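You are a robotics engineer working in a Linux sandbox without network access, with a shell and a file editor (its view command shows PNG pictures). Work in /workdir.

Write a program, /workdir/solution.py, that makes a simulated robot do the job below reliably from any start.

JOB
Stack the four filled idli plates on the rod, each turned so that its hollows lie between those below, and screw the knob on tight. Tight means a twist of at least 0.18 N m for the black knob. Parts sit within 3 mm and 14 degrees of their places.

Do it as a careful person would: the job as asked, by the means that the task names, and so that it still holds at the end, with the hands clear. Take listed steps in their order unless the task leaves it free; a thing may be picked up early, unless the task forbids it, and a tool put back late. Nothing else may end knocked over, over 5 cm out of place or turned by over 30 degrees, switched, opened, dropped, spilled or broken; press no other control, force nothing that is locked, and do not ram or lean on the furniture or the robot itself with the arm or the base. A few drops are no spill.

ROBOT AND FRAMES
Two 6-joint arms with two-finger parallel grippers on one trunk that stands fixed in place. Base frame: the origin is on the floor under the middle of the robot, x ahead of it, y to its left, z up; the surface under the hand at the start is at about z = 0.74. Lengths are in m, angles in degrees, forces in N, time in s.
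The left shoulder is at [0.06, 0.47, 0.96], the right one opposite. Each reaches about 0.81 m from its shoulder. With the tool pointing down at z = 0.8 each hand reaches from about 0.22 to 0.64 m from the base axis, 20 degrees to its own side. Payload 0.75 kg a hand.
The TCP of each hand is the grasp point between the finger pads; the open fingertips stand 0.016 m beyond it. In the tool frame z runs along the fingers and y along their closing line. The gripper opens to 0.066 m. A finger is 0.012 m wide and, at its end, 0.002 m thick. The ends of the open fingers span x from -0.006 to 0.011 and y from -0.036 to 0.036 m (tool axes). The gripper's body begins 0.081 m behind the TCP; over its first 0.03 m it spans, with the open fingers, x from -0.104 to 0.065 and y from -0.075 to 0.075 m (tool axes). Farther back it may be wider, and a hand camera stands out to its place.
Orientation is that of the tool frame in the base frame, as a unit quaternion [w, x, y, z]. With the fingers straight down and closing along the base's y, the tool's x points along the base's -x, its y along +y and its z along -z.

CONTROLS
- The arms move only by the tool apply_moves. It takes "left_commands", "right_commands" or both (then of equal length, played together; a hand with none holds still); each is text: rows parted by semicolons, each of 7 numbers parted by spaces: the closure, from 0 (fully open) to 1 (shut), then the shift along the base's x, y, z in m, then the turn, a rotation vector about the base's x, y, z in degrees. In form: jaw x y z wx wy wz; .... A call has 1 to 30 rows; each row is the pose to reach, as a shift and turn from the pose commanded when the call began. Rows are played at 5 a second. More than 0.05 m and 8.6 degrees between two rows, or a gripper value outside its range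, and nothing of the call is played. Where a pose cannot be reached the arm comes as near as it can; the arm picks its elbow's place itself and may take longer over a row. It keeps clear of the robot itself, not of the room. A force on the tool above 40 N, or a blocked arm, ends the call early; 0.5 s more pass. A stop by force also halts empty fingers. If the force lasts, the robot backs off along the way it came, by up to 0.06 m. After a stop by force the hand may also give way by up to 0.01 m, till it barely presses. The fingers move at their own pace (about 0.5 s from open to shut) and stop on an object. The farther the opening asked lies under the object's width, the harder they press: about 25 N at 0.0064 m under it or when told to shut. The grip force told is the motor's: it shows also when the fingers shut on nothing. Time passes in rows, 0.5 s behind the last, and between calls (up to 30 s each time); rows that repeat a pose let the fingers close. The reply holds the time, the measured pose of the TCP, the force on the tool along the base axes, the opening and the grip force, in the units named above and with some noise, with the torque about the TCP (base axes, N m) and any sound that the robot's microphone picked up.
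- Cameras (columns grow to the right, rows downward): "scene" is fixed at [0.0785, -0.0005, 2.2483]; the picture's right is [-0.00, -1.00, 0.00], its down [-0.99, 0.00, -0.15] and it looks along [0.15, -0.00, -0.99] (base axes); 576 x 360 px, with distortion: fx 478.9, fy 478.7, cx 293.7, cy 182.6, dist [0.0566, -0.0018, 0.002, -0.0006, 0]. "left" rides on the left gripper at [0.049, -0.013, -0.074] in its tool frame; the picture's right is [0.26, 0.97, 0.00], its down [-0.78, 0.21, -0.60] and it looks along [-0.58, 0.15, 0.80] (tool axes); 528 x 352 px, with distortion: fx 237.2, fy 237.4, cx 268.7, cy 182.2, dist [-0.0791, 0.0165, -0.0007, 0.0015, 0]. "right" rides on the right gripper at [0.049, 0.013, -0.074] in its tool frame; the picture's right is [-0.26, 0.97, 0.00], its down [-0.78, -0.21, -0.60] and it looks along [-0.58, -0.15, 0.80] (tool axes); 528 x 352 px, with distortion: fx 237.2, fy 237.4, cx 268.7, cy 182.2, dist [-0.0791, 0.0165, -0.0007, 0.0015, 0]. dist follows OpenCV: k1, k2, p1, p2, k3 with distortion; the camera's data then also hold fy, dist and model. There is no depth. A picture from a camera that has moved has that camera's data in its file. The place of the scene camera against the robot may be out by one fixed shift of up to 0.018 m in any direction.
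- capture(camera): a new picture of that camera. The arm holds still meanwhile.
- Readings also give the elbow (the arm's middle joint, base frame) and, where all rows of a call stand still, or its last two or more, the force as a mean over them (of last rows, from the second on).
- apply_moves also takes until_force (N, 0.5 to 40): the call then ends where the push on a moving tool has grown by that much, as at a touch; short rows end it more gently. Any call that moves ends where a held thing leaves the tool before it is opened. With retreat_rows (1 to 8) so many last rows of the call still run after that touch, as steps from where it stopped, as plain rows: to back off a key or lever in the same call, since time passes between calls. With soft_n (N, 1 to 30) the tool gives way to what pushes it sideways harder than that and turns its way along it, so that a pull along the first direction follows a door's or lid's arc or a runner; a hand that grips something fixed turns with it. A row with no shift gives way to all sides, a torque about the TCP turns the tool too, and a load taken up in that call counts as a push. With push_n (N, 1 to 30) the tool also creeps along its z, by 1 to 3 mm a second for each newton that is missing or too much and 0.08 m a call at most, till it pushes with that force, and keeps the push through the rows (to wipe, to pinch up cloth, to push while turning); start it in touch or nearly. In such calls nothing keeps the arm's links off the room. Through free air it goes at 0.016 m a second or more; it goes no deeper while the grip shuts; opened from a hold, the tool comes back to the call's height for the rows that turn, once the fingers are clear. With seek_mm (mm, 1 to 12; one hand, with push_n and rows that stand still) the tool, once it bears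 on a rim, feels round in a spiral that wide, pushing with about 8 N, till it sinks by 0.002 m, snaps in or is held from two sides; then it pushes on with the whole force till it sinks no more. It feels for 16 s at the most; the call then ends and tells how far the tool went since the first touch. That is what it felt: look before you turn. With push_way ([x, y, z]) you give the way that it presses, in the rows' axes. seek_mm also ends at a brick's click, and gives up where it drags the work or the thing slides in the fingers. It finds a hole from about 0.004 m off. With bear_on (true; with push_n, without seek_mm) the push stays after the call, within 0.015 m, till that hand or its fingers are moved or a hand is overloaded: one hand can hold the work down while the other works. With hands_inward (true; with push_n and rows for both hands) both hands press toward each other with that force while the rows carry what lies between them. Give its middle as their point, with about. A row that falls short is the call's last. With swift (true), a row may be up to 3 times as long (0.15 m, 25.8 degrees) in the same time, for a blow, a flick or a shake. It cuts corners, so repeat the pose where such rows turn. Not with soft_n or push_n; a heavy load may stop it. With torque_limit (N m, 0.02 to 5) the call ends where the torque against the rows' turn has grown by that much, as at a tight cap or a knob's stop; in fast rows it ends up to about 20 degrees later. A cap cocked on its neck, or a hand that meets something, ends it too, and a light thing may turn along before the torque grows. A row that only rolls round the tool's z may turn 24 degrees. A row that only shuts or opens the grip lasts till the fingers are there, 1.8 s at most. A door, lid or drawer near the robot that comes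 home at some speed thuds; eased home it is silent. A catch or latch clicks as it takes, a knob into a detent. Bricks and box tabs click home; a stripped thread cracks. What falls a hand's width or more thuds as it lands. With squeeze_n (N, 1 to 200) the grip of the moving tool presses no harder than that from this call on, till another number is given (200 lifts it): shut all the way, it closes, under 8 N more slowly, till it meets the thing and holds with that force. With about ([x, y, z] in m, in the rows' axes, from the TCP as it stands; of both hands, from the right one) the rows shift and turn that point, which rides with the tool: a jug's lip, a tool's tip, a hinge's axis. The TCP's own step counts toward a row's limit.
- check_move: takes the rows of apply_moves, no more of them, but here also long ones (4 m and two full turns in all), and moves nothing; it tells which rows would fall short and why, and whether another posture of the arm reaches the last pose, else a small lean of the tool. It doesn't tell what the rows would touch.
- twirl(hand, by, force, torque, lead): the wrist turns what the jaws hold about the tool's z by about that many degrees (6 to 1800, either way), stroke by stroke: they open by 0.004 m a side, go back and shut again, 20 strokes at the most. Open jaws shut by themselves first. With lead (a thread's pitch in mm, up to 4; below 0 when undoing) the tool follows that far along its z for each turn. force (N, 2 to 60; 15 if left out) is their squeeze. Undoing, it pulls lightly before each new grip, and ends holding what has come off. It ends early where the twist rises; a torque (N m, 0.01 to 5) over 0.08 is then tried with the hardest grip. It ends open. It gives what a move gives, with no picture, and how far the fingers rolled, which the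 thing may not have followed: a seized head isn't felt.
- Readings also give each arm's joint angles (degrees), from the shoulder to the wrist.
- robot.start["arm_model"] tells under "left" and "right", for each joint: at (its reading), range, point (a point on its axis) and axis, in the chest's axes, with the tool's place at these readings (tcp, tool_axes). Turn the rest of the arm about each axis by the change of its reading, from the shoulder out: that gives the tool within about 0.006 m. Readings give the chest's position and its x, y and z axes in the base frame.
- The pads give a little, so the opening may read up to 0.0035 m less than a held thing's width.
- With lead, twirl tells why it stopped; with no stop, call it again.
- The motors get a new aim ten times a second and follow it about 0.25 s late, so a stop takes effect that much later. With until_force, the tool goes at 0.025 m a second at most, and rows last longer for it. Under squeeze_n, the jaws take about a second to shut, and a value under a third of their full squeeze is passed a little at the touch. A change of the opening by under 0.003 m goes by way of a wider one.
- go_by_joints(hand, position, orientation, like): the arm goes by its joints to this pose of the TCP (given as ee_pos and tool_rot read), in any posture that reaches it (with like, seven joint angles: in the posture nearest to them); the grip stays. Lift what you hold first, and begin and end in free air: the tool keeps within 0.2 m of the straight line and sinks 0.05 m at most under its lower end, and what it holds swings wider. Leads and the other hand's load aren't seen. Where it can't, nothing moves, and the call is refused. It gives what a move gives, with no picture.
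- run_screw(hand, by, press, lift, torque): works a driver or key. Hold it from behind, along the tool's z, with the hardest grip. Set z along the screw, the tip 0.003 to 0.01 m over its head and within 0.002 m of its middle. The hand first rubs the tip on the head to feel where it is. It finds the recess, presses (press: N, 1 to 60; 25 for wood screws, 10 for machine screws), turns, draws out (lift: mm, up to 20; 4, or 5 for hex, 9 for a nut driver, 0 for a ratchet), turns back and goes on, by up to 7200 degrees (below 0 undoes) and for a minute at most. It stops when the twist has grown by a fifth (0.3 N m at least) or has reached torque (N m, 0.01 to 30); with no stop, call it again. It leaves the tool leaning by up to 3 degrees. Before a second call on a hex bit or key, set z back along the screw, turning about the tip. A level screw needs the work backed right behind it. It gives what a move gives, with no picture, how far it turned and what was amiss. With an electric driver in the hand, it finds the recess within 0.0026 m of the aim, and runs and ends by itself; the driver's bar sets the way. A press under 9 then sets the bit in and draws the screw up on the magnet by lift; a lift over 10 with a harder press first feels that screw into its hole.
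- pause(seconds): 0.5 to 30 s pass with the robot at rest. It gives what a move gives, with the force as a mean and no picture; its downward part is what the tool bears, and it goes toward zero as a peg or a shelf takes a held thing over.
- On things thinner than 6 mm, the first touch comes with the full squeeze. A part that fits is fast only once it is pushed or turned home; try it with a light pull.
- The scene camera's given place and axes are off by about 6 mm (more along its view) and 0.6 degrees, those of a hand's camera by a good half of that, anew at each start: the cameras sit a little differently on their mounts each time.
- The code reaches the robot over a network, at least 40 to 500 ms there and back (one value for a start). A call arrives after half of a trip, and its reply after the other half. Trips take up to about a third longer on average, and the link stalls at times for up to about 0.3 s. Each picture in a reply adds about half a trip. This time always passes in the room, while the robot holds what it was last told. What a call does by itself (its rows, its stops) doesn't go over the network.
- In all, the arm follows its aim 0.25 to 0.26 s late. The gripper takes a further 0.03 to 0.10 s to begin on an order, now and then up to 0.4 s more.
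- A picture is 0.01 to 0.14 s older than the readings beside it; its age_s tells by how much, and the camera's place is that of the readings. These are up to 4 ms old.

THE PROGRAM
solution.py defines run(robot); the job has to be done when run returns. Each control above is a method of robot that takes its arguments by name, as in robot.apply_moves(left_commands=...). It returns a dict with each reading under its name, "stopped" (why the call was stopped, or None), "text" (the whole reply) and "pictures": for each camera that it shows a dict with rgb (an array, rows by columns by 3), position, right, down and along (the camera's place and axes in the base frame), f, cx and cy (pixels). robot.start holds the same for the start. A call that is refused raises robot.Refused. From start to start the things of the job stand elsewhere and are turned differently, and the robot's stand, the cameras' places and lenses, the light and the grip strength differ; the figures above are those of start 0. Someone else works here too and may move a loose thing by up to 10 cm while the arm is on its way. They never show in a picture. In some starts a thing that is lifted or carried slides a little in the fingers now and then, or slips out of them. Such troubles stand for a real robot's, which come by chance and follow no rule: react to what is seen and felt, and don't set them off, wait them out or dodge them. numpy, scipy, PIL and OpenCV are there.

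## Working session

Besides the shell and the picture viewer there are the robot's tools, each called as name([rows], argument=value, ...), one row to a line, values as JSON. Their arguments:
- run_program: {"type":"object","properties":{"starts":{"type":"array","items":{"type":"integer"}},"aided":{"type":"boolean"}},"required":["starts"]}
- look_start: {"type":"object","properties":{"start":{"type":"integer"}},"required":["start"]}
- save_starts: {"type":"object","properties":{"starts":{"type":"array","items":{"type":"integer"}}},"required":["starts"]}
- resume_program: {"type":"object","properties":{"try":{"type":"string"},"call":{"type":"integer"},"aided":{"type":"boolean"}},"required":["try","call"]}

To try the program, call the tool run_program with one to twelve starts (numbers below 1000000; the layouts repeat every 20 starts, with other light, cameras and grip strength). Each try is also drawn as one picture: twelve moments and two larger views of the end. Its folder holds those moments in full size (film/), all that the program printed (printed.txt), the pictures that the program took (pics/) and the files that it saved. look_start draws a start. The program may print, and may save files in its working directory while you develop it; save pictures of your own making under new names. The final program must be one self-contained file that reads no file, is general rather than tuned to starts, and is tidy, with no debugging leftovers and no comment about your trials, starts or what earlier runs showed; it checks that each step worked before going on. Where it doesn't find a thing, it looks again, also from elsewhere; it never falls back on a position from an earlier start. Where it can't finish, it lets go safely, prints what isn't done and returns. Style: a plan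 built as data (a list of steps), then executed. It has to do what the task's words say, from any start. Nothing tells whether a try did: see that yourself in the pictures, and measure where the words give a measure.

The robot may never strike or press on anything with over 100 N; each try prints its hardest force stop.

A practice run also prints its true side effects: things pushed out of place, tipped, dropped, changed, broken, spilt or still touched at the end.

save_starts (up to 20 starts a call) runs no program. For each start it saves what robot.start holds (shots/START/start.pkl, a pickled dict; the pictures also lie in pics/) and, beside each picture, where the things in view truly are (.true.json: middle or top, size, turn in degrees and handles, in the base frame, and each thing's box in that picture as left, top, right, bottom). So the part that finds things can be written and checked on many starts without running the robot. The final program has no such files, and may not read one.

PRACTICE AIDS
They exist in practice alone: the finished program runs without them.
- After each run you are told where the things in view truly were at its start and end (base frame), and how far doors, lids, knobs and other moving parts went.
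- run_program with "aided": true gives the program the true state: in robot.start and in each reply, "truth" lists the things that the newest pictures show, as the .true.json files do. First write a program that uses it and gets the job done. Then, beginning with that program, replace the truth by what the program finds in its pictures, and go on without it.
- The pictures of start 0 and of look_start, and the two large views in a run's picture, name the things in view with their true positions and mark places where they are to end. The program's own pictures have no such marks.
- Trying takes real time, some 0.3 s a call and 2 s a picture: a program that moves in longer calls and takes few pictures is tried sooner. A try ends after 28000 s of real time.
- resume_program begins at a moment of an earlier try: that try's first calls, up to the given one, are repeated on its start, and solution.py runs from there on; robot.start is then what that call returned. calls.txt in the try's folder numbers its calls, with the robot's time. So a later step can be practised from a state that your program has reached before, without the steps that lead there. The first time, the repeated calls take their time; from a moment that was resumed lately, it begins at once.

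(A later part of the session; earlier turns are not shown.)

run_program(starts=[20,21,23,24,26,27,28,29,30,31,32,33], aided=true)

```text
start 20: the program ran to its end; ended at 681 s after 454 calls; force stops 0; side effects: none; picture: runs/030_start20/film.png
truly, at the start (base frame, m): idli stand rod middle [0.425, 0.05, 0.835], turned -91.0 degrees; idli plate middle [0.342, 0.445, 0.762], turned 101.0 degrees; idli plate middle [0.328, 0.226, 0.762], turned -169.0 degrees; idli plate middle [0.405, -0.142, 0.762], turned 152.0 degrees; idli plate middle [0.402, -0.342, 0.762], turned 110.0 degrees; black knob middle [0.331, -0.241, 0.76], turned 89.0 degrees; long green tray middle [0.344, 0.345, 0.746], turned -89.0 degrees; long brown tray middle [0.403, -0.242, 0.746], turned -91.0 degrees
truly, at the end (base frame, m): idli stand rod middle [0.358, 0.045, 0.835], turned 175.0 degrees; idli plate middle [0.358, 0.044, 0.824], turned -51.0 degrees; idli plate middle [0.358, 0.045, 0.788], turned 174.0 degrees; idli plate middle [0.358, 0.044, 0.86], turned 84.0 degrees; idli plate middle [0.358, 0.044, 0.896], turned 129.0 degrees; black knob middle [0.358, 0.045, 0.93], turned -64.0 degrees; long green tray middle [0.344, 0.345, 0.746], turned -89.0 degrees; long brown tray middle [0.403, -0.242, 0.746], turned -91.0 degrees
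[454] Done: the plates are stacked and the knob is tight.

start 21: the program ran to its end; ended at 713 s after 446 calls; force stops 0; side effects: none; picture: runs/030_start21/film.png
truly, at the start (base frame, m): idli stand rod middle [0.456, 0.093, 0.835], turned -62.0 degrees; idli plate middle [0.364, 0.515, 0.762], turned 97.0 degrees; idli plate middle [0.354, 0.316, 0.762], turned 119.0 degrees; idli plate middle [0.458, -0.125, 0.762], turned 154.0 degrees; idli plate middle [0.464, -0.325, 0.762], turned 112.0 degrees; black knob middle [0.389, -0.226, 0.76], turned 91.0 degrees; long brown tray middle [0.461, -0.225, 0.746], turned -89.0 degrees
truly, at the end (base frame, m): idli stand rod middle [0.381, 0.08, 0.835], turned -153.0 degrees; idli plate middle [0.381, 0.08, 0.824], turned -76.0 degrees; idli plate middle [0.38, 0.08, 0.788], turned 59.0 degrees; idli plate middle [0.381, 0.081, 0.86], turned 59.0 degrees; idli plate middle [0.381, 0.081, 0.896], turned 13.0 degrees; black knob middle [0.381, 0.08, 0.93], turned -79.0 degrees; long green tray middle [0.359, 0.416, 0.746], turned -93.0 degrees; long brown tray middle [0.461, -0.225, 0.746], turned -89.0 degrees
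[446] Done: the plates are stacked and the knob is tight.

start 23: the program ran to its end; ended at 743 s after 485 calls; force stops 0; side effects: none; picture: runs/030_start23/film.png
truly, at the start (base frame, m): idli stand rod middle [0.499, 0.069, 0.835], turned -91.0 degrees; idli plate middle [0.435, 0.506, 0.762], turned 177.0 degrees; idli plate middle [0.45, 0.295, 0.762], turned 122.0 degrees; idli plate middle [0.498, -0.119, 0.762], turned 150.0 degrees; idli plate middle [0.486, -0.318, 0.762], turned 108.0 degrees; black knob middle [0.42, -0.214, 0.76], turned 87.0 degrees; long brown tray middle [0.492, -0.219, 0.746], turned -93.0 degrees; long green tray middle [0.45, 0.395, 0.746], turned -90.0 degrees
truly, at the end (base frame, m): idli stand rod middle [0.401, 0.069, 0.835], turned -129.0 degrees; idli plate middle [0.401, 0.069, 0.824], turned 83.0 degrees; idli plate middle [0.401, 0.068, 0.788], turned 39.0 degrees; idli plate middle [0.401, 0.069, 0.86], turned 128.0 degrees; idli plate middle [0.401, 0.069, 0.896], turned 83.0 degrees; black knob middle [0.401, 0.069, 0.93], turned 59.0 degrees
[485] Done: the plates are stacked and the knob is tight.

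start 24: the program ran to its end; ended at 773 s after 521 calls; force stops 0; side effects: none; picture: runs/030_start24/film.png
truly, at the start (base frame, m): idli stand rod middle [0.519, 0.038, 0.835], turned -97.0 degrees; idli plate middle [0.368, 0.448, 0.762], turned 103.0 degrees; idli plate middle [0.379, 0.249, 0.762], turned 125.0 degrees; idli plate middle [0.393, -0.171, 0.762], turned 156.0 degrees; idli plate middle [0.403, -0.37, 0.762], turned 114.0 degrees; black knob middle [0.326, -0.274, 0.76], turned 93.0 degrees; long brown tray middle [0.398, -0.271, 0.746], turned -87.0 degrees; long green tray middle [0.374, 0.349, 0.746], turned -87.0 degrees
truly, at the end (base frame, m): idli stand rod middle [0.366, 0.06, 0.835], turned 8.0 degrees; idli plate middle [0.366, 0.06, 0.824], turned -174.0 degrees; idli plate middle [0.366, 0.06, 0.788], turned -129.0 degrees; idli plate middle [0.366, 0.06, 0.86], turned -130.0 degrees; idli plate middle [0.366, 0.06, 0.896], turned -175.0 degrees; black knob middle [0.366, 0.06, 0.93], turned 68.0 degrees; long green tray middle [0.374, 0.348, 0.746], turned -87.0 degrees; long brown tray middle [0.398, -0.271, 0.746], turned -87.0 degrees
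[521] Done: the plates are stacked and the knob is tight.

start 26: the program ran to its end; ended at 262 s after 146 calls; force stops 0; side effects: none; picture: runs/030_start26/film.png
truly, at the start (base frame, m): idli stand rod middle [0.466, 0.105, 0.835], turned -84.0 degrees; idli plate middle [0.39, 0.529, 0.762], turned 95.0 degrees; idli plate middle [0.372, 0.329, 0.762], turned 117.0 degrees; idli plate middle [0.429, -0.098, 0.762], turned 149.0 degrees; idli plate middle [0.416, -0.298, 0.762], turned 107.0 degrees; black knob middle [0.351, -0.193, 0.76], turned 86.0 degrees; long green tray middle [0.381, 0.429, 0.746], turned -95.0 degrees; long brown tray middle [0.422, -0.198, 0.746], turned -94.0 degrees
truly, at the end (base frame, m): idli stand rod middle [0.397, 0.055, 0.842], turned -78.0 degrees; idli plate middle [0.39, 0.529, 0.762], turned 95.0 degrees; idli plate middle [0.372, 0.329, 0.762], turned 117.0 degrees; idli plate middle [0.429, -0.098, 0.762], turned 149.0 degrees; idli plate middle [0.416, -0.298, 0.762], turned 107.0 degrees; black knob middle [0.351, -0.193, 0.76], turned 86.0 degrees; long brown tray middle [0.422, -0.198, 0.746], turned -94.0 degrees; long green tray middle [0.381, 0.429, 0.746], turned -95.0 degrees
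[37] Could not bring the stand within reach: the stand did not end up where it was put.
[40] Could not get ready: the stand is not where it was seen.
[54] Could not get ready: the fingers missed the rod.
[70] Could not get ready: the fingers missed the rod.
[87] Could not get ready: the fingers missed the rod.
[102] Could not get ready: the fingers missed the rod.
[110] Could not get ready: the stand is not where it was seen.
[126] Could not get ready: the fingers missed the rod.
[142] Could not get ready: the fingers missed the rod.
[146] Not done: bring the stand within reach; stack plate 1; stack plate 2; stack plate 3; stack plate 4; set the knob on the rod; screw the

start 27: the program ran to its end; ended at 757 s after 477 calls; force stops 0; side effects: none; picture: runs/030_start27/film.png
truly, at the start (base frame, m): idli stand rod middle [0.529, 0.1, 0.835], turned -92.0 degrees; idli plate middle [0.375, 0.498, 0.762], turned 97.0 degrees; idli plate middle [0.356, 0.279, 0.763], turned -175.0 degrees; idli plate middle [0.411, -0.137, 0.762], turned 162.0 degrees; idli plate middle [0.443, -0.334, 0.762], turned 120.0 degrees; black knob middle [0.356, -0.247, 0.76], turned 99.0 degrees; long brown tray middle [0.427, -0.235, 0.746], turned -81.0 degrees; long green tray middle [0.37, 0.398, 0.746], turned -93.0 degrees
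truly, at the end (base frame, m): idli stand rod middle [0.356, 0.068, 0.835], turned -123.0 degrees; idli plate middle [0.356, 0.067, 0.824], turned 4.0 degrees; idli plate middle [0.356, 0.067, 0.788], turned -131.0 degrees; idli plate middle [0.356, 0.067, 0.86], turned 139.0 degrees; idli plate middle [0.356, 0.067, 0.896], turned 94.0 degrees; black knob middle [0.356, 0.068, 0.93], turned 137.0 degrees; long green tray middle [0.37, 0.398, 0.746], turned -93.0 degrees; long brown tray middle [0.427, -0.235, 0.746], turned -81.0 degrees
[477] Done: the plates are stacked and the knob is tight.

start 28: the program ran to its end; ended at 850 s after 574 calls; force stops 0; side effects: none; picture: runs/030_start28/film.png
truly, at the start (base frame, m): idli stand rod middle [0.529, -0.027, 0.835], turned -67.0 degrees; idli plate middle [0.403, 0.393, 0.762], turned 100.0 degrees; idli plate middle [0.403, 0.193, 0.762], turned 122.0 degrees; idli plate middle [0.477, -0.231, 0.762], turned 151.0 degrees; idli plate middle [0.471, -0.431, 0.762], turned 109.0 degrees; black knob middle [0.402, -0.329, 0.76], turned 88.0 degrees; long brown tray middle [0.474, -0.331, 0.746], turned -92.0 degrees; long green tray middle [0.403, 0.293, 0.746], turned -90.0 degrees
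truly, at the end (base frame, m): idli stand rod middle [0.36, -0.055, 0.835], turned -107.0 degrees; idli plate middle [0.36, -0.056, 0.824], turned 83.0 degrees; idli plate middle [0.36, -0.056, 0.788], turned 38.0 degrees; idli plate middle [0.36, -0.056, 0.86], turned 128.0 degrees; idli plate middle [0.36, -0.056, 0.896], turned 173.0 degrees; black knob middle [0.36, -0.055, 0.93], turned 104.0 degrees; long green tray middle [0.403, 0.293, 0.746], turned -90.0 degrees
[59] Could not stack plate 1: the rod does not show under the plate.
[239] Could not stack plate 3: the right arm was stopped: stopped in row 7 (right hand): the held thing left the tool; the commanded pose is
[331] Could not stack plate 4: the right arm was stopped: stopped in row 14 (right hand): the held thing left the tool; the commanded pose i
[574] Done: the plates are stacked and the knob is tight.

start 29: the program ran to its end; ended at 822 s after 550 calls; force stops 0; side effects: none; picture: runs/030_start29/film.png
truly, at the start (base frame, m): idli stand rod middle [0.469, -0.026, 0.835], turned -118.0 degrees; idli plate middle [0.372, 0.417, 0.762], turned 99.0 degrees; idli plate middle [0.368, 0.217, 0.762], turned 121.0 degrees; idli plate middle [0.443, -0.244, 0.762], turned 139.0 degrees; idli plate middle [0.394, -0.438, 0.762], turned 97.0 degrees; black knob middle [0.349, -0.324, 0.76], turned 76.0 degrees; long brown tray middle [0.418, -0.341, 0.746], turned -104.0 degrees; long green tray middle [0.37, 0.317, 0.746], turned -91.0 degrees; teal t-shirt middle [0.669, -0.568, 0.772]
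truly, at the end (base frame, m): idli stand rod middle [0.361, -0.062, 0.835], turned -164.0 degrees; idli plate middle [0.36, -0.062, 0.824], turned 90.0 degrees; idli plate middle [0.36, -0.062, 0.788], turned -44.0 degrees; idli plate middle [0.36, -0.061, 0.86], turned 45.0 degrees; idli plate middle [0.36, -0.061, 0.896], turned 0.0 degrees; black knob middle [0.361, -0.062, 0.93], turned -54.0 degrees; long green tray middle [0.37, 0.317, 0.746], turned -91.0 degrees; long brown tray middle [0.418, -0.341, 0.746], turned -104.0 degrees
[133] Could not stack plate 2: it slipped out of the fingers.
[303] Could not stack plate 4: it has slid too far in the fingers.
[550] Done: the plates are stacked and the knob is tight.

start 30: the program ran to its end; ended at 846 s after 447 calls; force stops 0; side effects: none; picture: runs/030_start30/film.png
truly, at the start (base frame, m): idli stand rod middle [0.45, 0.048, 0.835], turned -83.0 degrees; idli plate middle [0.377, 0.444, 0.762], turned 103.0 degrees; idli plate middle [0.388, 0.244, 0.762], turned 125.0 degrees; idli plate middle [0.46, -0.154, 0.762], turned 140.0 degrees; idli plate middle [0.414, -0.348, 0.762], turned 98.0 degrees; black knob middle [0.367, -0.234, 0.76], turned 77.0 degrees; long brown tray middle [0.437, -0.251, 0.746], turned -103.0 degrees; long green tray middle [0.382, 0.344, 0.746], turned -87.0 degrees
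truly, at the end (base frame, m): idli stand rod middle [0.389, 0.037, 0.835], turned 118.0 degrees; idli plate middle [0.389, 0.037, 0.824], turned -66.0 degrees; idli plate middle [0.389, 0.037, 0.788], turned -21.0 degrees; idli plate middle [0.389, 0.037, 0.86], turned 68.0 degrees; idli plate middle [0.389, 0.037, 0.896], turned 23.0 degrees; black knob middle [0.389, 0.037, 0.935], turned 34.0 degrees; long brown tray middle [0.437, -0.251, 0.746], turned -103.0 degrees; long green tray middle [0.382, 0.344, 0.746], turned -87.0 degrees
[38] Could not find the knob: the knob was not found.
[437] Could not screw the knob tight: the left arm cannot get there in a straight line.
[439] Could not get ready: the left arm cannot get there in a straight line.
[440] Could not get ready: the left arm cannot get there in a straight line.
[441] Could not get ready: the left arm cannot get there in a straight line.
[442] Could not get ready: the left arm cannot get there in a straight line.
[443] Could not get ready: the left arm cannot get there in a straight line.
[444] Could not get ready: the left arm cannot get there in a straight line.
[445] Could not get ready: the left arm cannot get there in a straight line.
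[446] Could not get ready: the left arm cannot get there in a straight line.
[447] Could not clear the hands: the left arm cannot get there in a straight line.
[447] Not done: screw the knob tight; look the work over.

start 31: the program ran to its end; ended at 710 s after 486 calls; force stops 0; side effects: none; picture: runs/030_start31/film.png
truly, at the start (base frame, m): idli stand rod middle [0.419, -0.005, 0.835], turned -163.0 degrees; idli plate middle [0.376, 0.396, 0.762], turned 105.0 degrees; idli plate middle [0.392, 0.197, 0.762], turned 127.0 degrees; idli plate middle [0.458, -0.225, 0.762], turned 147.0 degrees; idli plate middle [0.437, -0.424, 0.762], turned 105.0 degrees; black knob middle [0.376, -0.318, 0.76], turned 84.0 degrees; long brown tray middle [0.448, -0.325, 0.746], turned -96.0 degrees; long green tray middle [0.384, 0.297, 0.746], turned -85.0 degrees
truly, at the end (base frame, m): idli stand rod middle [0.356, -0.055, 0.835], turned 135.0 degrees; idli plate middle [0.355, -0.056, 0.824], turned 5.0 degrees; idli plate middle [0.355, -0.056, 0.788], turned 50.0 degrees; idli plate middle [0.355, -0.056, 0.86], turned 139.0 degrees; idli plate middle [0.355, -0.056, 0.896], turned 4.0 degrees; black knob middle [0.356, -0.055, 0.93], turned 75.0 degrees; long green tray middle [0.384, 0.297, 0.746], turned -85.0 degrees; long brown tray middle [0.448, -0.325, 0.746], turned -96.0 degrees
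[406] Could not screw the knob tight: the knob does not show on the rod.
[486] Done: the plates are stacked and the knob is tight.

start 32: the program ran to its end; ended at 764 s after 480 calls; force stops 0; side effects: none; picture: runs/030_start32/film.png
truly, at the start (base frame, m): idli stand rod middle [0.532, 0.031, 0.835], turned -107.0 degrees; idli plate middle [0.425, 0.463, 0.762], turned 97.0 degrees; idli plate middle [0.413, 0.264, 0.762], turned 119.0 degrees; idli plate middle [0.456, -0.17, 0.762], turned 159.0 degrees; idli plate middle [0.478, -0.368, 0.762], turned 117.0 degrees; black knob middle [0.395, -0.277, 0.76], turned 96.0 degrees; long green tray middle [0.419, 0.363, 0.746], turned -93.0 degrees; long brown tray middle [0.467, -0.269, 0.746], turned -84.0 degrees
truly, at the end (base frame, m): idli stand rod middle [0.377, 0.069, 0.835], turned -169.0 degrees; idli plate middle [0.377, 0.069, 0.824], turned -35.0 degrees; idli plate middle [0.377, 0.068, 0.788], turned 10.0 degrees; idli plate middle [0.376, 0.069, 0.86], turned 101.0 degrees; idli plate middle [0.376, 0.069, 0.896], turned 151.0 degrees; black knob middle [0.377, 0.069, 0.93], turned -17.0 degrees; long green tray middle [0.419, 0.363, 0.746], turned -93.0 degrees
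[480] Done: the plates are stacked and the knob is tight.

start 33: the program ran to its end; ended at 811 s after 505 calls; force stops 0; side effects: none; picture: runs/030_start33/film.png
truly, at the start (base frame, m): idli stand rod middle [0.479, 0.154, 0.835], turned -83.0 degrees; idli plate middle [0.339, 0.554, 0.762], turned 97.0 degrees; idli plate middle [0.329, 0.354, 0.762], turned 119.0 degrees; idli plate middle [0.373, -0.043, 0.762], turned 156.0 degrees; idli plate middle [0.382, -0.243, 0.762], turned 114.0 degrees; black knob middle [0.306, -0.146, 0.76], turned 93.0 degrees; long brown tray middle [0.377, -0.143, 0.746], turned -87.0 degrees; long green tray middle [0.334, 0.454, 0.746], turned -93.0 degrees
truly, at the end (base frame, m): idli stand rod middle [0.276, 0.129, 0.835], turned -107.0 degrees; idli plate middle [0.277, 0.128, 0.824], turned -24.0 degrees; idli plate middle [0.276, 0.128, 0.788], turned 111.0 degrees; idli plate middle [0.276, 0.129, 0.86], turned 111.0 degrees; idli plate middle [0.277, 0.129, 0.896], turned 156.0 degrees; black knob middle [0.276, 0.129, 0.93], turned -25.0 degrees; long green tray middle [0.334, 0.454, 0.746], turned -93.0 degrees; long brown tray middle [0.377, -0.143, 0.746], turned -87.0 degrees
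[131] Could not stack plate 2: it slipped out of the fingers.
[505] Done: the plates are stacked and the knob is tight.
```

```bash
cd /workdir; ls; wc -l src/*.py dev/*; cat src/10_geometry.py src/30_arms.py
```

```text
build.sh
dev
pics
runs
shots
solution.py
src
start0
   132 src/10_geometry.py
   334 src/20_vision.py
   221 src/30_arms.py
   875 src/40_job.py
    38 src/50_plan.py
     6 dev/aid.py
     1 dev/all.py
    50 dev/base.py
    22 dev/dbg.py
    17 dev/drop.py
     4 dev/droptest.sh
    25 dev/e1.py
    18 dev/e2.py
    32 dev/e3.py
    44 dev/e4.py
    26 dev/e5.py
     4 dev/ed.py
     4 dev/finger.pkl
    29 dev/fit1.py
    64 dev/fitfinger.py
    17 dev/jl.py
    35 dev/kin.py
    76 dev/lib.py
    17 dev/mess.py
    10 dev/mont.py
    65 dev/plan.py
    15 dev/recam.py
    10 dev/resume.py
    25 dev/rig2.py
     2 dev/show.sh
     3 dev/sum.sh
   150 dev/vis.py
    51 dev/vis0.py
    71 dev/wrap.py
    31 dev/x1.py
  2524 total
"""Stack four filled idli plates on their rod, staggered, and screw the knob on tight.

The arms are soft and read their pose some millimetres off, so every fine move is
steered by what the hand cameras see of one thing relative to another.
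Lengths are in metres; angles are in degrees, except in twists (shift, rotation vector).
"""
import itertools

import cv2
import numpy as np
from scipy import ndimage
from scipy.spatial.transform import Rotation

UP = np.array([0.0, 0.0, 1.0])
TABLE_Z, TRAY_Z = 0.74, 0.744

# A plate's origin is the middle of its batter's surface.
PLATE_R, HOLLOW_R, HOLLOW_AT = 0.082, 0.0271, 0.0491
HUB_R, HUB_TOP, HUB_FOOT = 0.0105, 0.022, 0.014
PLATE_PITCH = HUB_TOP + HUB_FOOT
PLATES, STAGGER = 4, 45.0
# The stand's origin and the knob's are the middle of their undersides.
BASE_R, BASE_TOP, COLLAR_TOP, ROD_R, ROD_TOP = 0.0575, 0.003, 0.030, 0.004, 0.19
STACK_TOP = COLLAR_TOP + PLATES * PLATE_PITCH
STEM_R, STEM_TOP, HEAD_R, HEAD_TOP, KNOB_TOP, KNOB_SIDES = 0.011, 0.018, 0.016, 0.030, 0.033, 10


class Trouble(Exception):
    """A step did not come out as it should."""


# ---------------------------------------------------------------- geometry

def unit(vector):
    return np.asarray(vector, float) / max(np.linalg.norm(vector), 1e-12)


def turn(vector):
    return cv2.Rodrigues(np.asarray(vector, float))[0]


def about_y(degrees):
    return turn([0, np.radians(degrees), 0])


def about_z(degrees):
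    return turn([0, 0, np.radians(degrees)])


def heading(degrees):
    return about_z(degrees)[:, 0]


def bearing(vector):
    return np.degrees(np.arctan2(vector[1], vector[0]))


def wrap(angle, period=360.0):
    return (angle + period / 2) % period - period / 2


def apart(a, b):
    """The level distance between points."""
    return np.linalg.norm((np.asarray(a) - b)[..., :2], axis=-1)


def at_height(point, z):
    return np.array([point[0], point[1], z])


def tipping(a, b):
    """The rotation vector that takes direction a to direction b."""
    normal = np.cross(a, b)
    return unit(normal) * np.arctan2(np.linalg.norm(normal), np.dot(a, b))


def leaning(azimuth, tilt):
    """A tool that points down and leans by tilt toward the azimuth, its camera underneath."""
    return about_z(azimuth) @ about_y(180 - tilt)


def circle(radius, count, centre=(0, 0, 0)):
    """Points on a level circle, and its direction there."""
    angles = np.arange(count) * 2 * np.pi / count
    out = np.stack([np.cos(angles), np.sin(angles), 0 * angles], 1)
    return out * radius + centre, np.cross(UP, out)


def grid(centre, half, step):
    xs, ys = (np.arange(-round(h / step), round(h / step) + 1) * step for h in np.broadcast_to(half, 2))
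    x, y = np.meshgrid(xs, ys, indexing="ij")
    return np.stack([x, y, 0 * x], -1) + centre


class Pose:
    def __init__(self, p, R=np.eye(3)):
        self.p, self.R = np.array(p, float), np.array(R, float)

    def __matmul__(self, other):
        return Pose(self.at(other.p), self.R @ other.R)

    def at(self, points):
        return np.asarray(points, float) @ self.R.T + self.p

    def inverse(self):
        return Pose(-self.R.T @ self.p, self.R.T)

    def shifted(self, shift):
        return Pose(self.p + shift, self.R)

    def moved(self, twist):
        return Pose(self.p + twist[:3], turn(twist[3:6]) @ self.R)

    def twist_to(self, other):
        return np.r_[other.p - self.p, Rotation.from_matrix(other.R @ self.R.T).as_rotvec()]

    def unturned(self):
        """The same place and axis, without any turn about the axis."""
        return Pose(self.p, turn(tipping(UP, self.axis)))

    @property
    def axis(self):
        return self.R[:, 2]

    @property
    def yaw(self):
        return bearing((self.unturned().R.T @ self.R)[:, 0])

    @property
    def tilt(self):
        return np.degrees(np.arccos(np.clip(self.axis[2], -1, 1)))


# ---------------------------------------------------------------- arms

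ROW_TIME, MOST_ROWS, ROW_TURN = 0.2, 28, 5.5
FAST, STEADY, SLOW = 0.16, 0.08, 0.02
OPEN, AJAR, SHUT = 0.0, 0.3, 1.0
# An upward force that the joints' friction cannot account for.
BEARING_FORCE = 15
# How far each joint surely trails its command before friction lets it follow.
PLAY = np.radians([0.1, 0.95, 0.3, 0.03, 0.08, 0.0])
# The joint angles within which the arm is neither stretched out nor near a stop or a dead point.
LOWEST = np.radians([-170, -95, 36, -168, 12, -168])
HIGHEST = np.radians([170, 66, 172, 168, 121, 168])
# The hand as balls (x, y, z, radius) in the tool frame.
FINGER_BALLS = np.array([[4, 3, 8, 9], [5, 5, -12, 14], [5, 12, -42, 24]]) / 1000
PALM_BALLS = np.array([[0, -50, -98, 33], [0, 0, -98, 33], [0, 50, -98, 33], [43, -12, -92, 23],
                       [43, 12, -92, 23], [-45, 0, -112, 26], [-84, 0, -120, 33],
                       [0, 0, -148, 40], [0, 0, -200, 45]]) / 1000


class Rig:
    """The robot with its latest readings."""

    def __init__(self, robot):
        self.robot, self.readings = robot, robot.start
        self.arms = [Arm(self, "left"), Arm(self, "right")]

    def other(self, arm):
        return self.arms[arm is self.arms[0]]

    def call(self, control, **arguments):
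        try:
            reply = getattr(self.robot, control)(**arguments)
        except self.robot.Refused as refusal:
            raise Trouble(f"{control} was refused: {refusal}")
        if "left_ee_pos" in reply:
            self.readings = reply
        return reply

    def capture(self, camera):
        return View(self.call("capture", camera=camera)["pictures"][camera])


class Arm:
    """One arm: its kinematics, its camera and its moves."""

    def __init__(self, rig, name):
        self.rig, self.name = rig, name
        start = rig.robot.start
        model = start["arm_model"][name]
        chest = Pose(start["chest position"], np.transpose(start["chest axes"]))
        points = chest.at([model["point"][1], model["point"][3], model["point"][5], model["tcp"]])
        self.shoulder = points[0]
        self.upper, self.fore, self.hand = np.linalg.norm(np.diff(points, axis=0), axis=1)
        upper, level = points[1] - points[0], unit(at_height(points[2] - points[0], 0))
        self.crook = np.arctan2(upper @ level, upper[2]) - np.radians(model["at"][1])
        self.side, self.veer = np.sign(self.shoulder[1]), 0
        self.mount = self.pose.inverse() @ View(start["pictures"][name]).pose
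        self.aim, self.slack, self.closure = self.pose, np.zeros(6), OPEN

    def reading(self, key):
        return self.rig.readings[f"{self.name}_{key}"]

    @property
    def pose(self):
        w, x, y, z = self.reading("tool_rot")
        return Pose(self.reading("ee_pos"), Rotation.from_quat([x, y, z, w]).as_matrix())

    @property
    def joints(self):
        return self.inverse(self.pose)

    def outward(self, point):
        """The azimuth from which the arm prefers to come at a point."""
        return bearing(point - self.shoulder) + self.veer

    def links(self, joints):
        """The elbow, the wrist and the tool's pose."""
        swing, shoulder, elbow, twist, bend, roll = np.degrees(joints)
        fore = about_z(swing) @ about_y(shoulder + elbow)
        tool = fore @ about_z(twist) @ about_y(bend) @ about_z(roll)
        elbow_at = self.shoulder + self.upper * (about_z(swing) @ about_y(shoulder + np.degrees(self.crook)))[:, 2]
        wrist_at = elbow_at + self.fore * fore[:, 2]
        return elbow_at, wrist_at, Pose(wrist_at + self.hand * tool[:, 2], tool)

    def forward(self, joints):
        return self.links(joints)[2]

    def inverse(self, pose):
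        """The joint angles for a pose, elbow up; stretched out where it is too far."""
        wrist = pose.p - self.hand * pose.axis - self.shoulder
        span, swing = np.linalg.norm(wrist), np.radians(bearing(wrist))
        slope = np.arccos(wrist[2] / span)
        upper, fore = (slope + sign * np.arccos(np.clip((a * a + span * span - b * b) / (2 * a * span), -1, 1))
                       for sign, a, b in ((-1, self.upper, self.fore), (1, self.fore, self.upper)))
        hand = (turn([0, 0, swing]) @ turn([0, fore, 0])).T @ pose.R
        return np.array([swing, upper - self.crook, fore - upper + self.crook, np.arctan2(hand[1, 2], hand[0, 2]),
                         np.arccos(np.clip(hand[2, 2], -1, 1)), np.arctan2(hand[2, 1], -hand[2, 0])])

    def room(self, *poses):
        """By how many degrees the joints stay inside their comfortable range at these poses."""
        joints = np.array([self.inverse(pose) for pose in poses])
        return np.degrees(min((joints - LOWEST).min(), (HIGHEST - joints).min()))

    def balls(self, joints):
        """The arm's bulk as rows of x, y, z and radius."""
        elbow, wrist, tool = self.links(joints)
        half = [0, self.reading("opening") / 2, 0, 0]
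        hand = np.vstack([FINGER_BALLS + half, (FINGER_BALLS + half) * [1, -1, 1, 1], PALM_BALLS])
        limb = [elbow + (wrist - elbow) * share for share in (0, 0.2, 0.4, 0.6, 0.8)]
        return np.c_[np.vstack([tool.at(hand[:, :3]), limb]), np.r_[hand[:, 3], np.full(len(limb), 0.045)]]

    def aiming(self, eye, azimuth, tilt):
        """The tool pose that puts the camera at eye, facing the azimuth."""
        rotation = leaning(azimuth - bearing(leaning(0, tilt) @ self.mount.axis), tilt)
        return Pose(eye - rotation @ self.mount.p, rotation)

    def look(self):
        view = self.rig.capture(self.name)
        view.pose = self.pose @ self.mount
        self.hide_fingers(view)
        return view

    def hide_fingers(self, view):
        for side in (-1, 1):
            view.hide(self.pose.at(on_finger(FINGER_HULL, side, self.reading("opening"))))

    def straight(self, start, goal):
        """The joint path that takes the tool along a straight line."""
        twist = start.twist_to(goal)
        count = 2 + int(np.linalg.norm(twist[:3]) / 0.02 + np.degrees(np.linalg.norm(twist[3:])) / 8)
        return np.array([self.inverse(start.moved(twist * share)) for share in np.linspace(0, 1, count)])

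    def sweeping(self, a, b):
        """The path between two sets of joint angles on which all joints move evenly."""
        return np.linspace(a, b, 2 + int(np.degrees(np.abs(b - a) * [3, 3, 2, 1, 1, 1]).max() / 6))

    def play(self, twists, **options):
        """Sends rows of twists from the commanded pose; returns the reply."""
        rows = [[self.closure, *twist[:3], *np.degrees(twist[3:])] for twist in twists]
        text = "; ".join(" ".join(f"{number:.5f}" for number in row) for row in rows)
        reply = self.rig.call("apply_moves", **{f"{self.name}_commands": text}, **options)
        self.aim = self.aim.moved(twists[-1])
        if reply["stopped"]:
            self.aim, self.slack = self.pose, np.zeros(6)
        return reply

    def anchor(self):
        """Makes the commanded pose exactly known, by sending the arm to where it is."""
        self.aim, self.slack = self.pose, np.zeros(6)
        x, y, z, w = Rotation.from_matrix(self.aim.R).as_quat()
        self.rig.call("go_by_joints", hand=self.name, position=self.aim.p.tolist(), orientation=[w, x, y, z],
                      like=self.reading("joint angles"))

    def roll(self, degrees, step, advance=0.0, **options):
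        """Turns the tool about its own axis in rows of step degrees; returns why it stopped, or None."""
        count = max(1, int(np.ceil(abs(degrees) / step)))
        twist = np.r_[advance * self.aim.axis, np.radians(degrees) * self.aim.axis]
        return self.play([twist * (row + 1) / count for row in range(count)], **options)["stopped"]

    def follow(self, path, speed):
        """Runs along a joint path, easing in and out and leading each joint by its play."""
        poses = [self.forward(joints) for joints in path]
        steps = np.array([a.twist_to(b) for a, b in zip(poses, poses[1:])])
        effort = np.r_[0, np.cumsum(np.maximum(np.linalg.norm(steps[:, :3], axis=1) / (speed * ROW_TIME),
                                               np.degrees(np.linalg.norm(steps[:, 3:], axis=1)) / ROW_TURN) + 1e-9)]
        parts = int(np.ceil(1.25 * effort[-1] / MOST_ROWS))
        count = max(2, int(np.ceil(1.25 * effort[-1] / parts)))
        middles = (np.arange(count) + 0.5) / count
        shares = np.cumsum(np.minimum(np.minimum(middles, 1 - middles), 0.2))
        joints, slack = path[0], self.slack
        for part in range(parts):
            origin, twists = self.forward(joints + slack), []
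            for share in (part + shares / shares[-1]) / parts:
                ahead = np.array([np.interp(share * effort[-1], effort, column) for column in path.T])
                joints, slack = ahead, np.clip(slack + 4 * (ahead - joints), -PLAY, PLAY)
                twists.append(origin.twist_to(self.forward(joints + slack)))
            stopped = self.play(twists)["stopped"]
            if stopped:
                raise Trouble(f"the {self.name} arm was stopped: {stopped}")
        stuck = np.abs(self.joints - path[0]) < 0.4 * np.abs(path[-1] - path[0]) - np.radians(0.03)
        self.slack = np.clip(joints + slack - self.joints, -PLAY, PLAY) * np.where(stuck, 0.8, 1.0)

    def move(self, goal, speed=STEADY):
        path = self.straight(self.pose, goal)
        if np.abs(np.diff(path, axis=0)).max() > np.radians(60) or path[-1, 2] < np.radians(15):
            raise Trouble(f"the {self.name} arm cannot get there in a straight line")
        self.follow(path, speed)

    def settle(self, goal, within=0.001, speed=STEADY):
        """Moves to a pose and corrects till the readings agree; returns whether it came to bear on something."""
        distances = [np.inf, np.inf]
        for attempt in range(8):
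            error = self.pose.twist_to(goal)
            distance, angle = np.linalg.norm(error[:3]), np.degrees(np.linalg.norm(error[3:]))
            if distance < within and angle < max(0.6, 400 * within):
                break
            if distance > max(0.008, 0.7 * distances[-2]):
                break
            distances.append(distance)
            self.move(goal, SLOW if attempt else speed)
            if self.reading("wrist_force")[2] > BEARING_FORCE:
                self.move(self.pose.shifted(0.002 * UP), SLOW)
                return True
        return False

    def set_down(self):
        """Lowers the tool the last bit, till what it holds is borne."""
        self.move(self.pose.shifted(-0.003 * UP), SLOW)
        self.wait(14, push_n=2, push_way=[0, 0, -1])
        print("  set down", self.pose.p, self.reading("wrist_force"))

    def wait(self, rows, **options):
        self.play([np.zeros(6)] * rows, **options)

    def grip(self, closure):
        """Opens or shuts the fingers; returns their opening."""
        self.closure = closure
        self.wait(4)
        return self.reading("opening")
```

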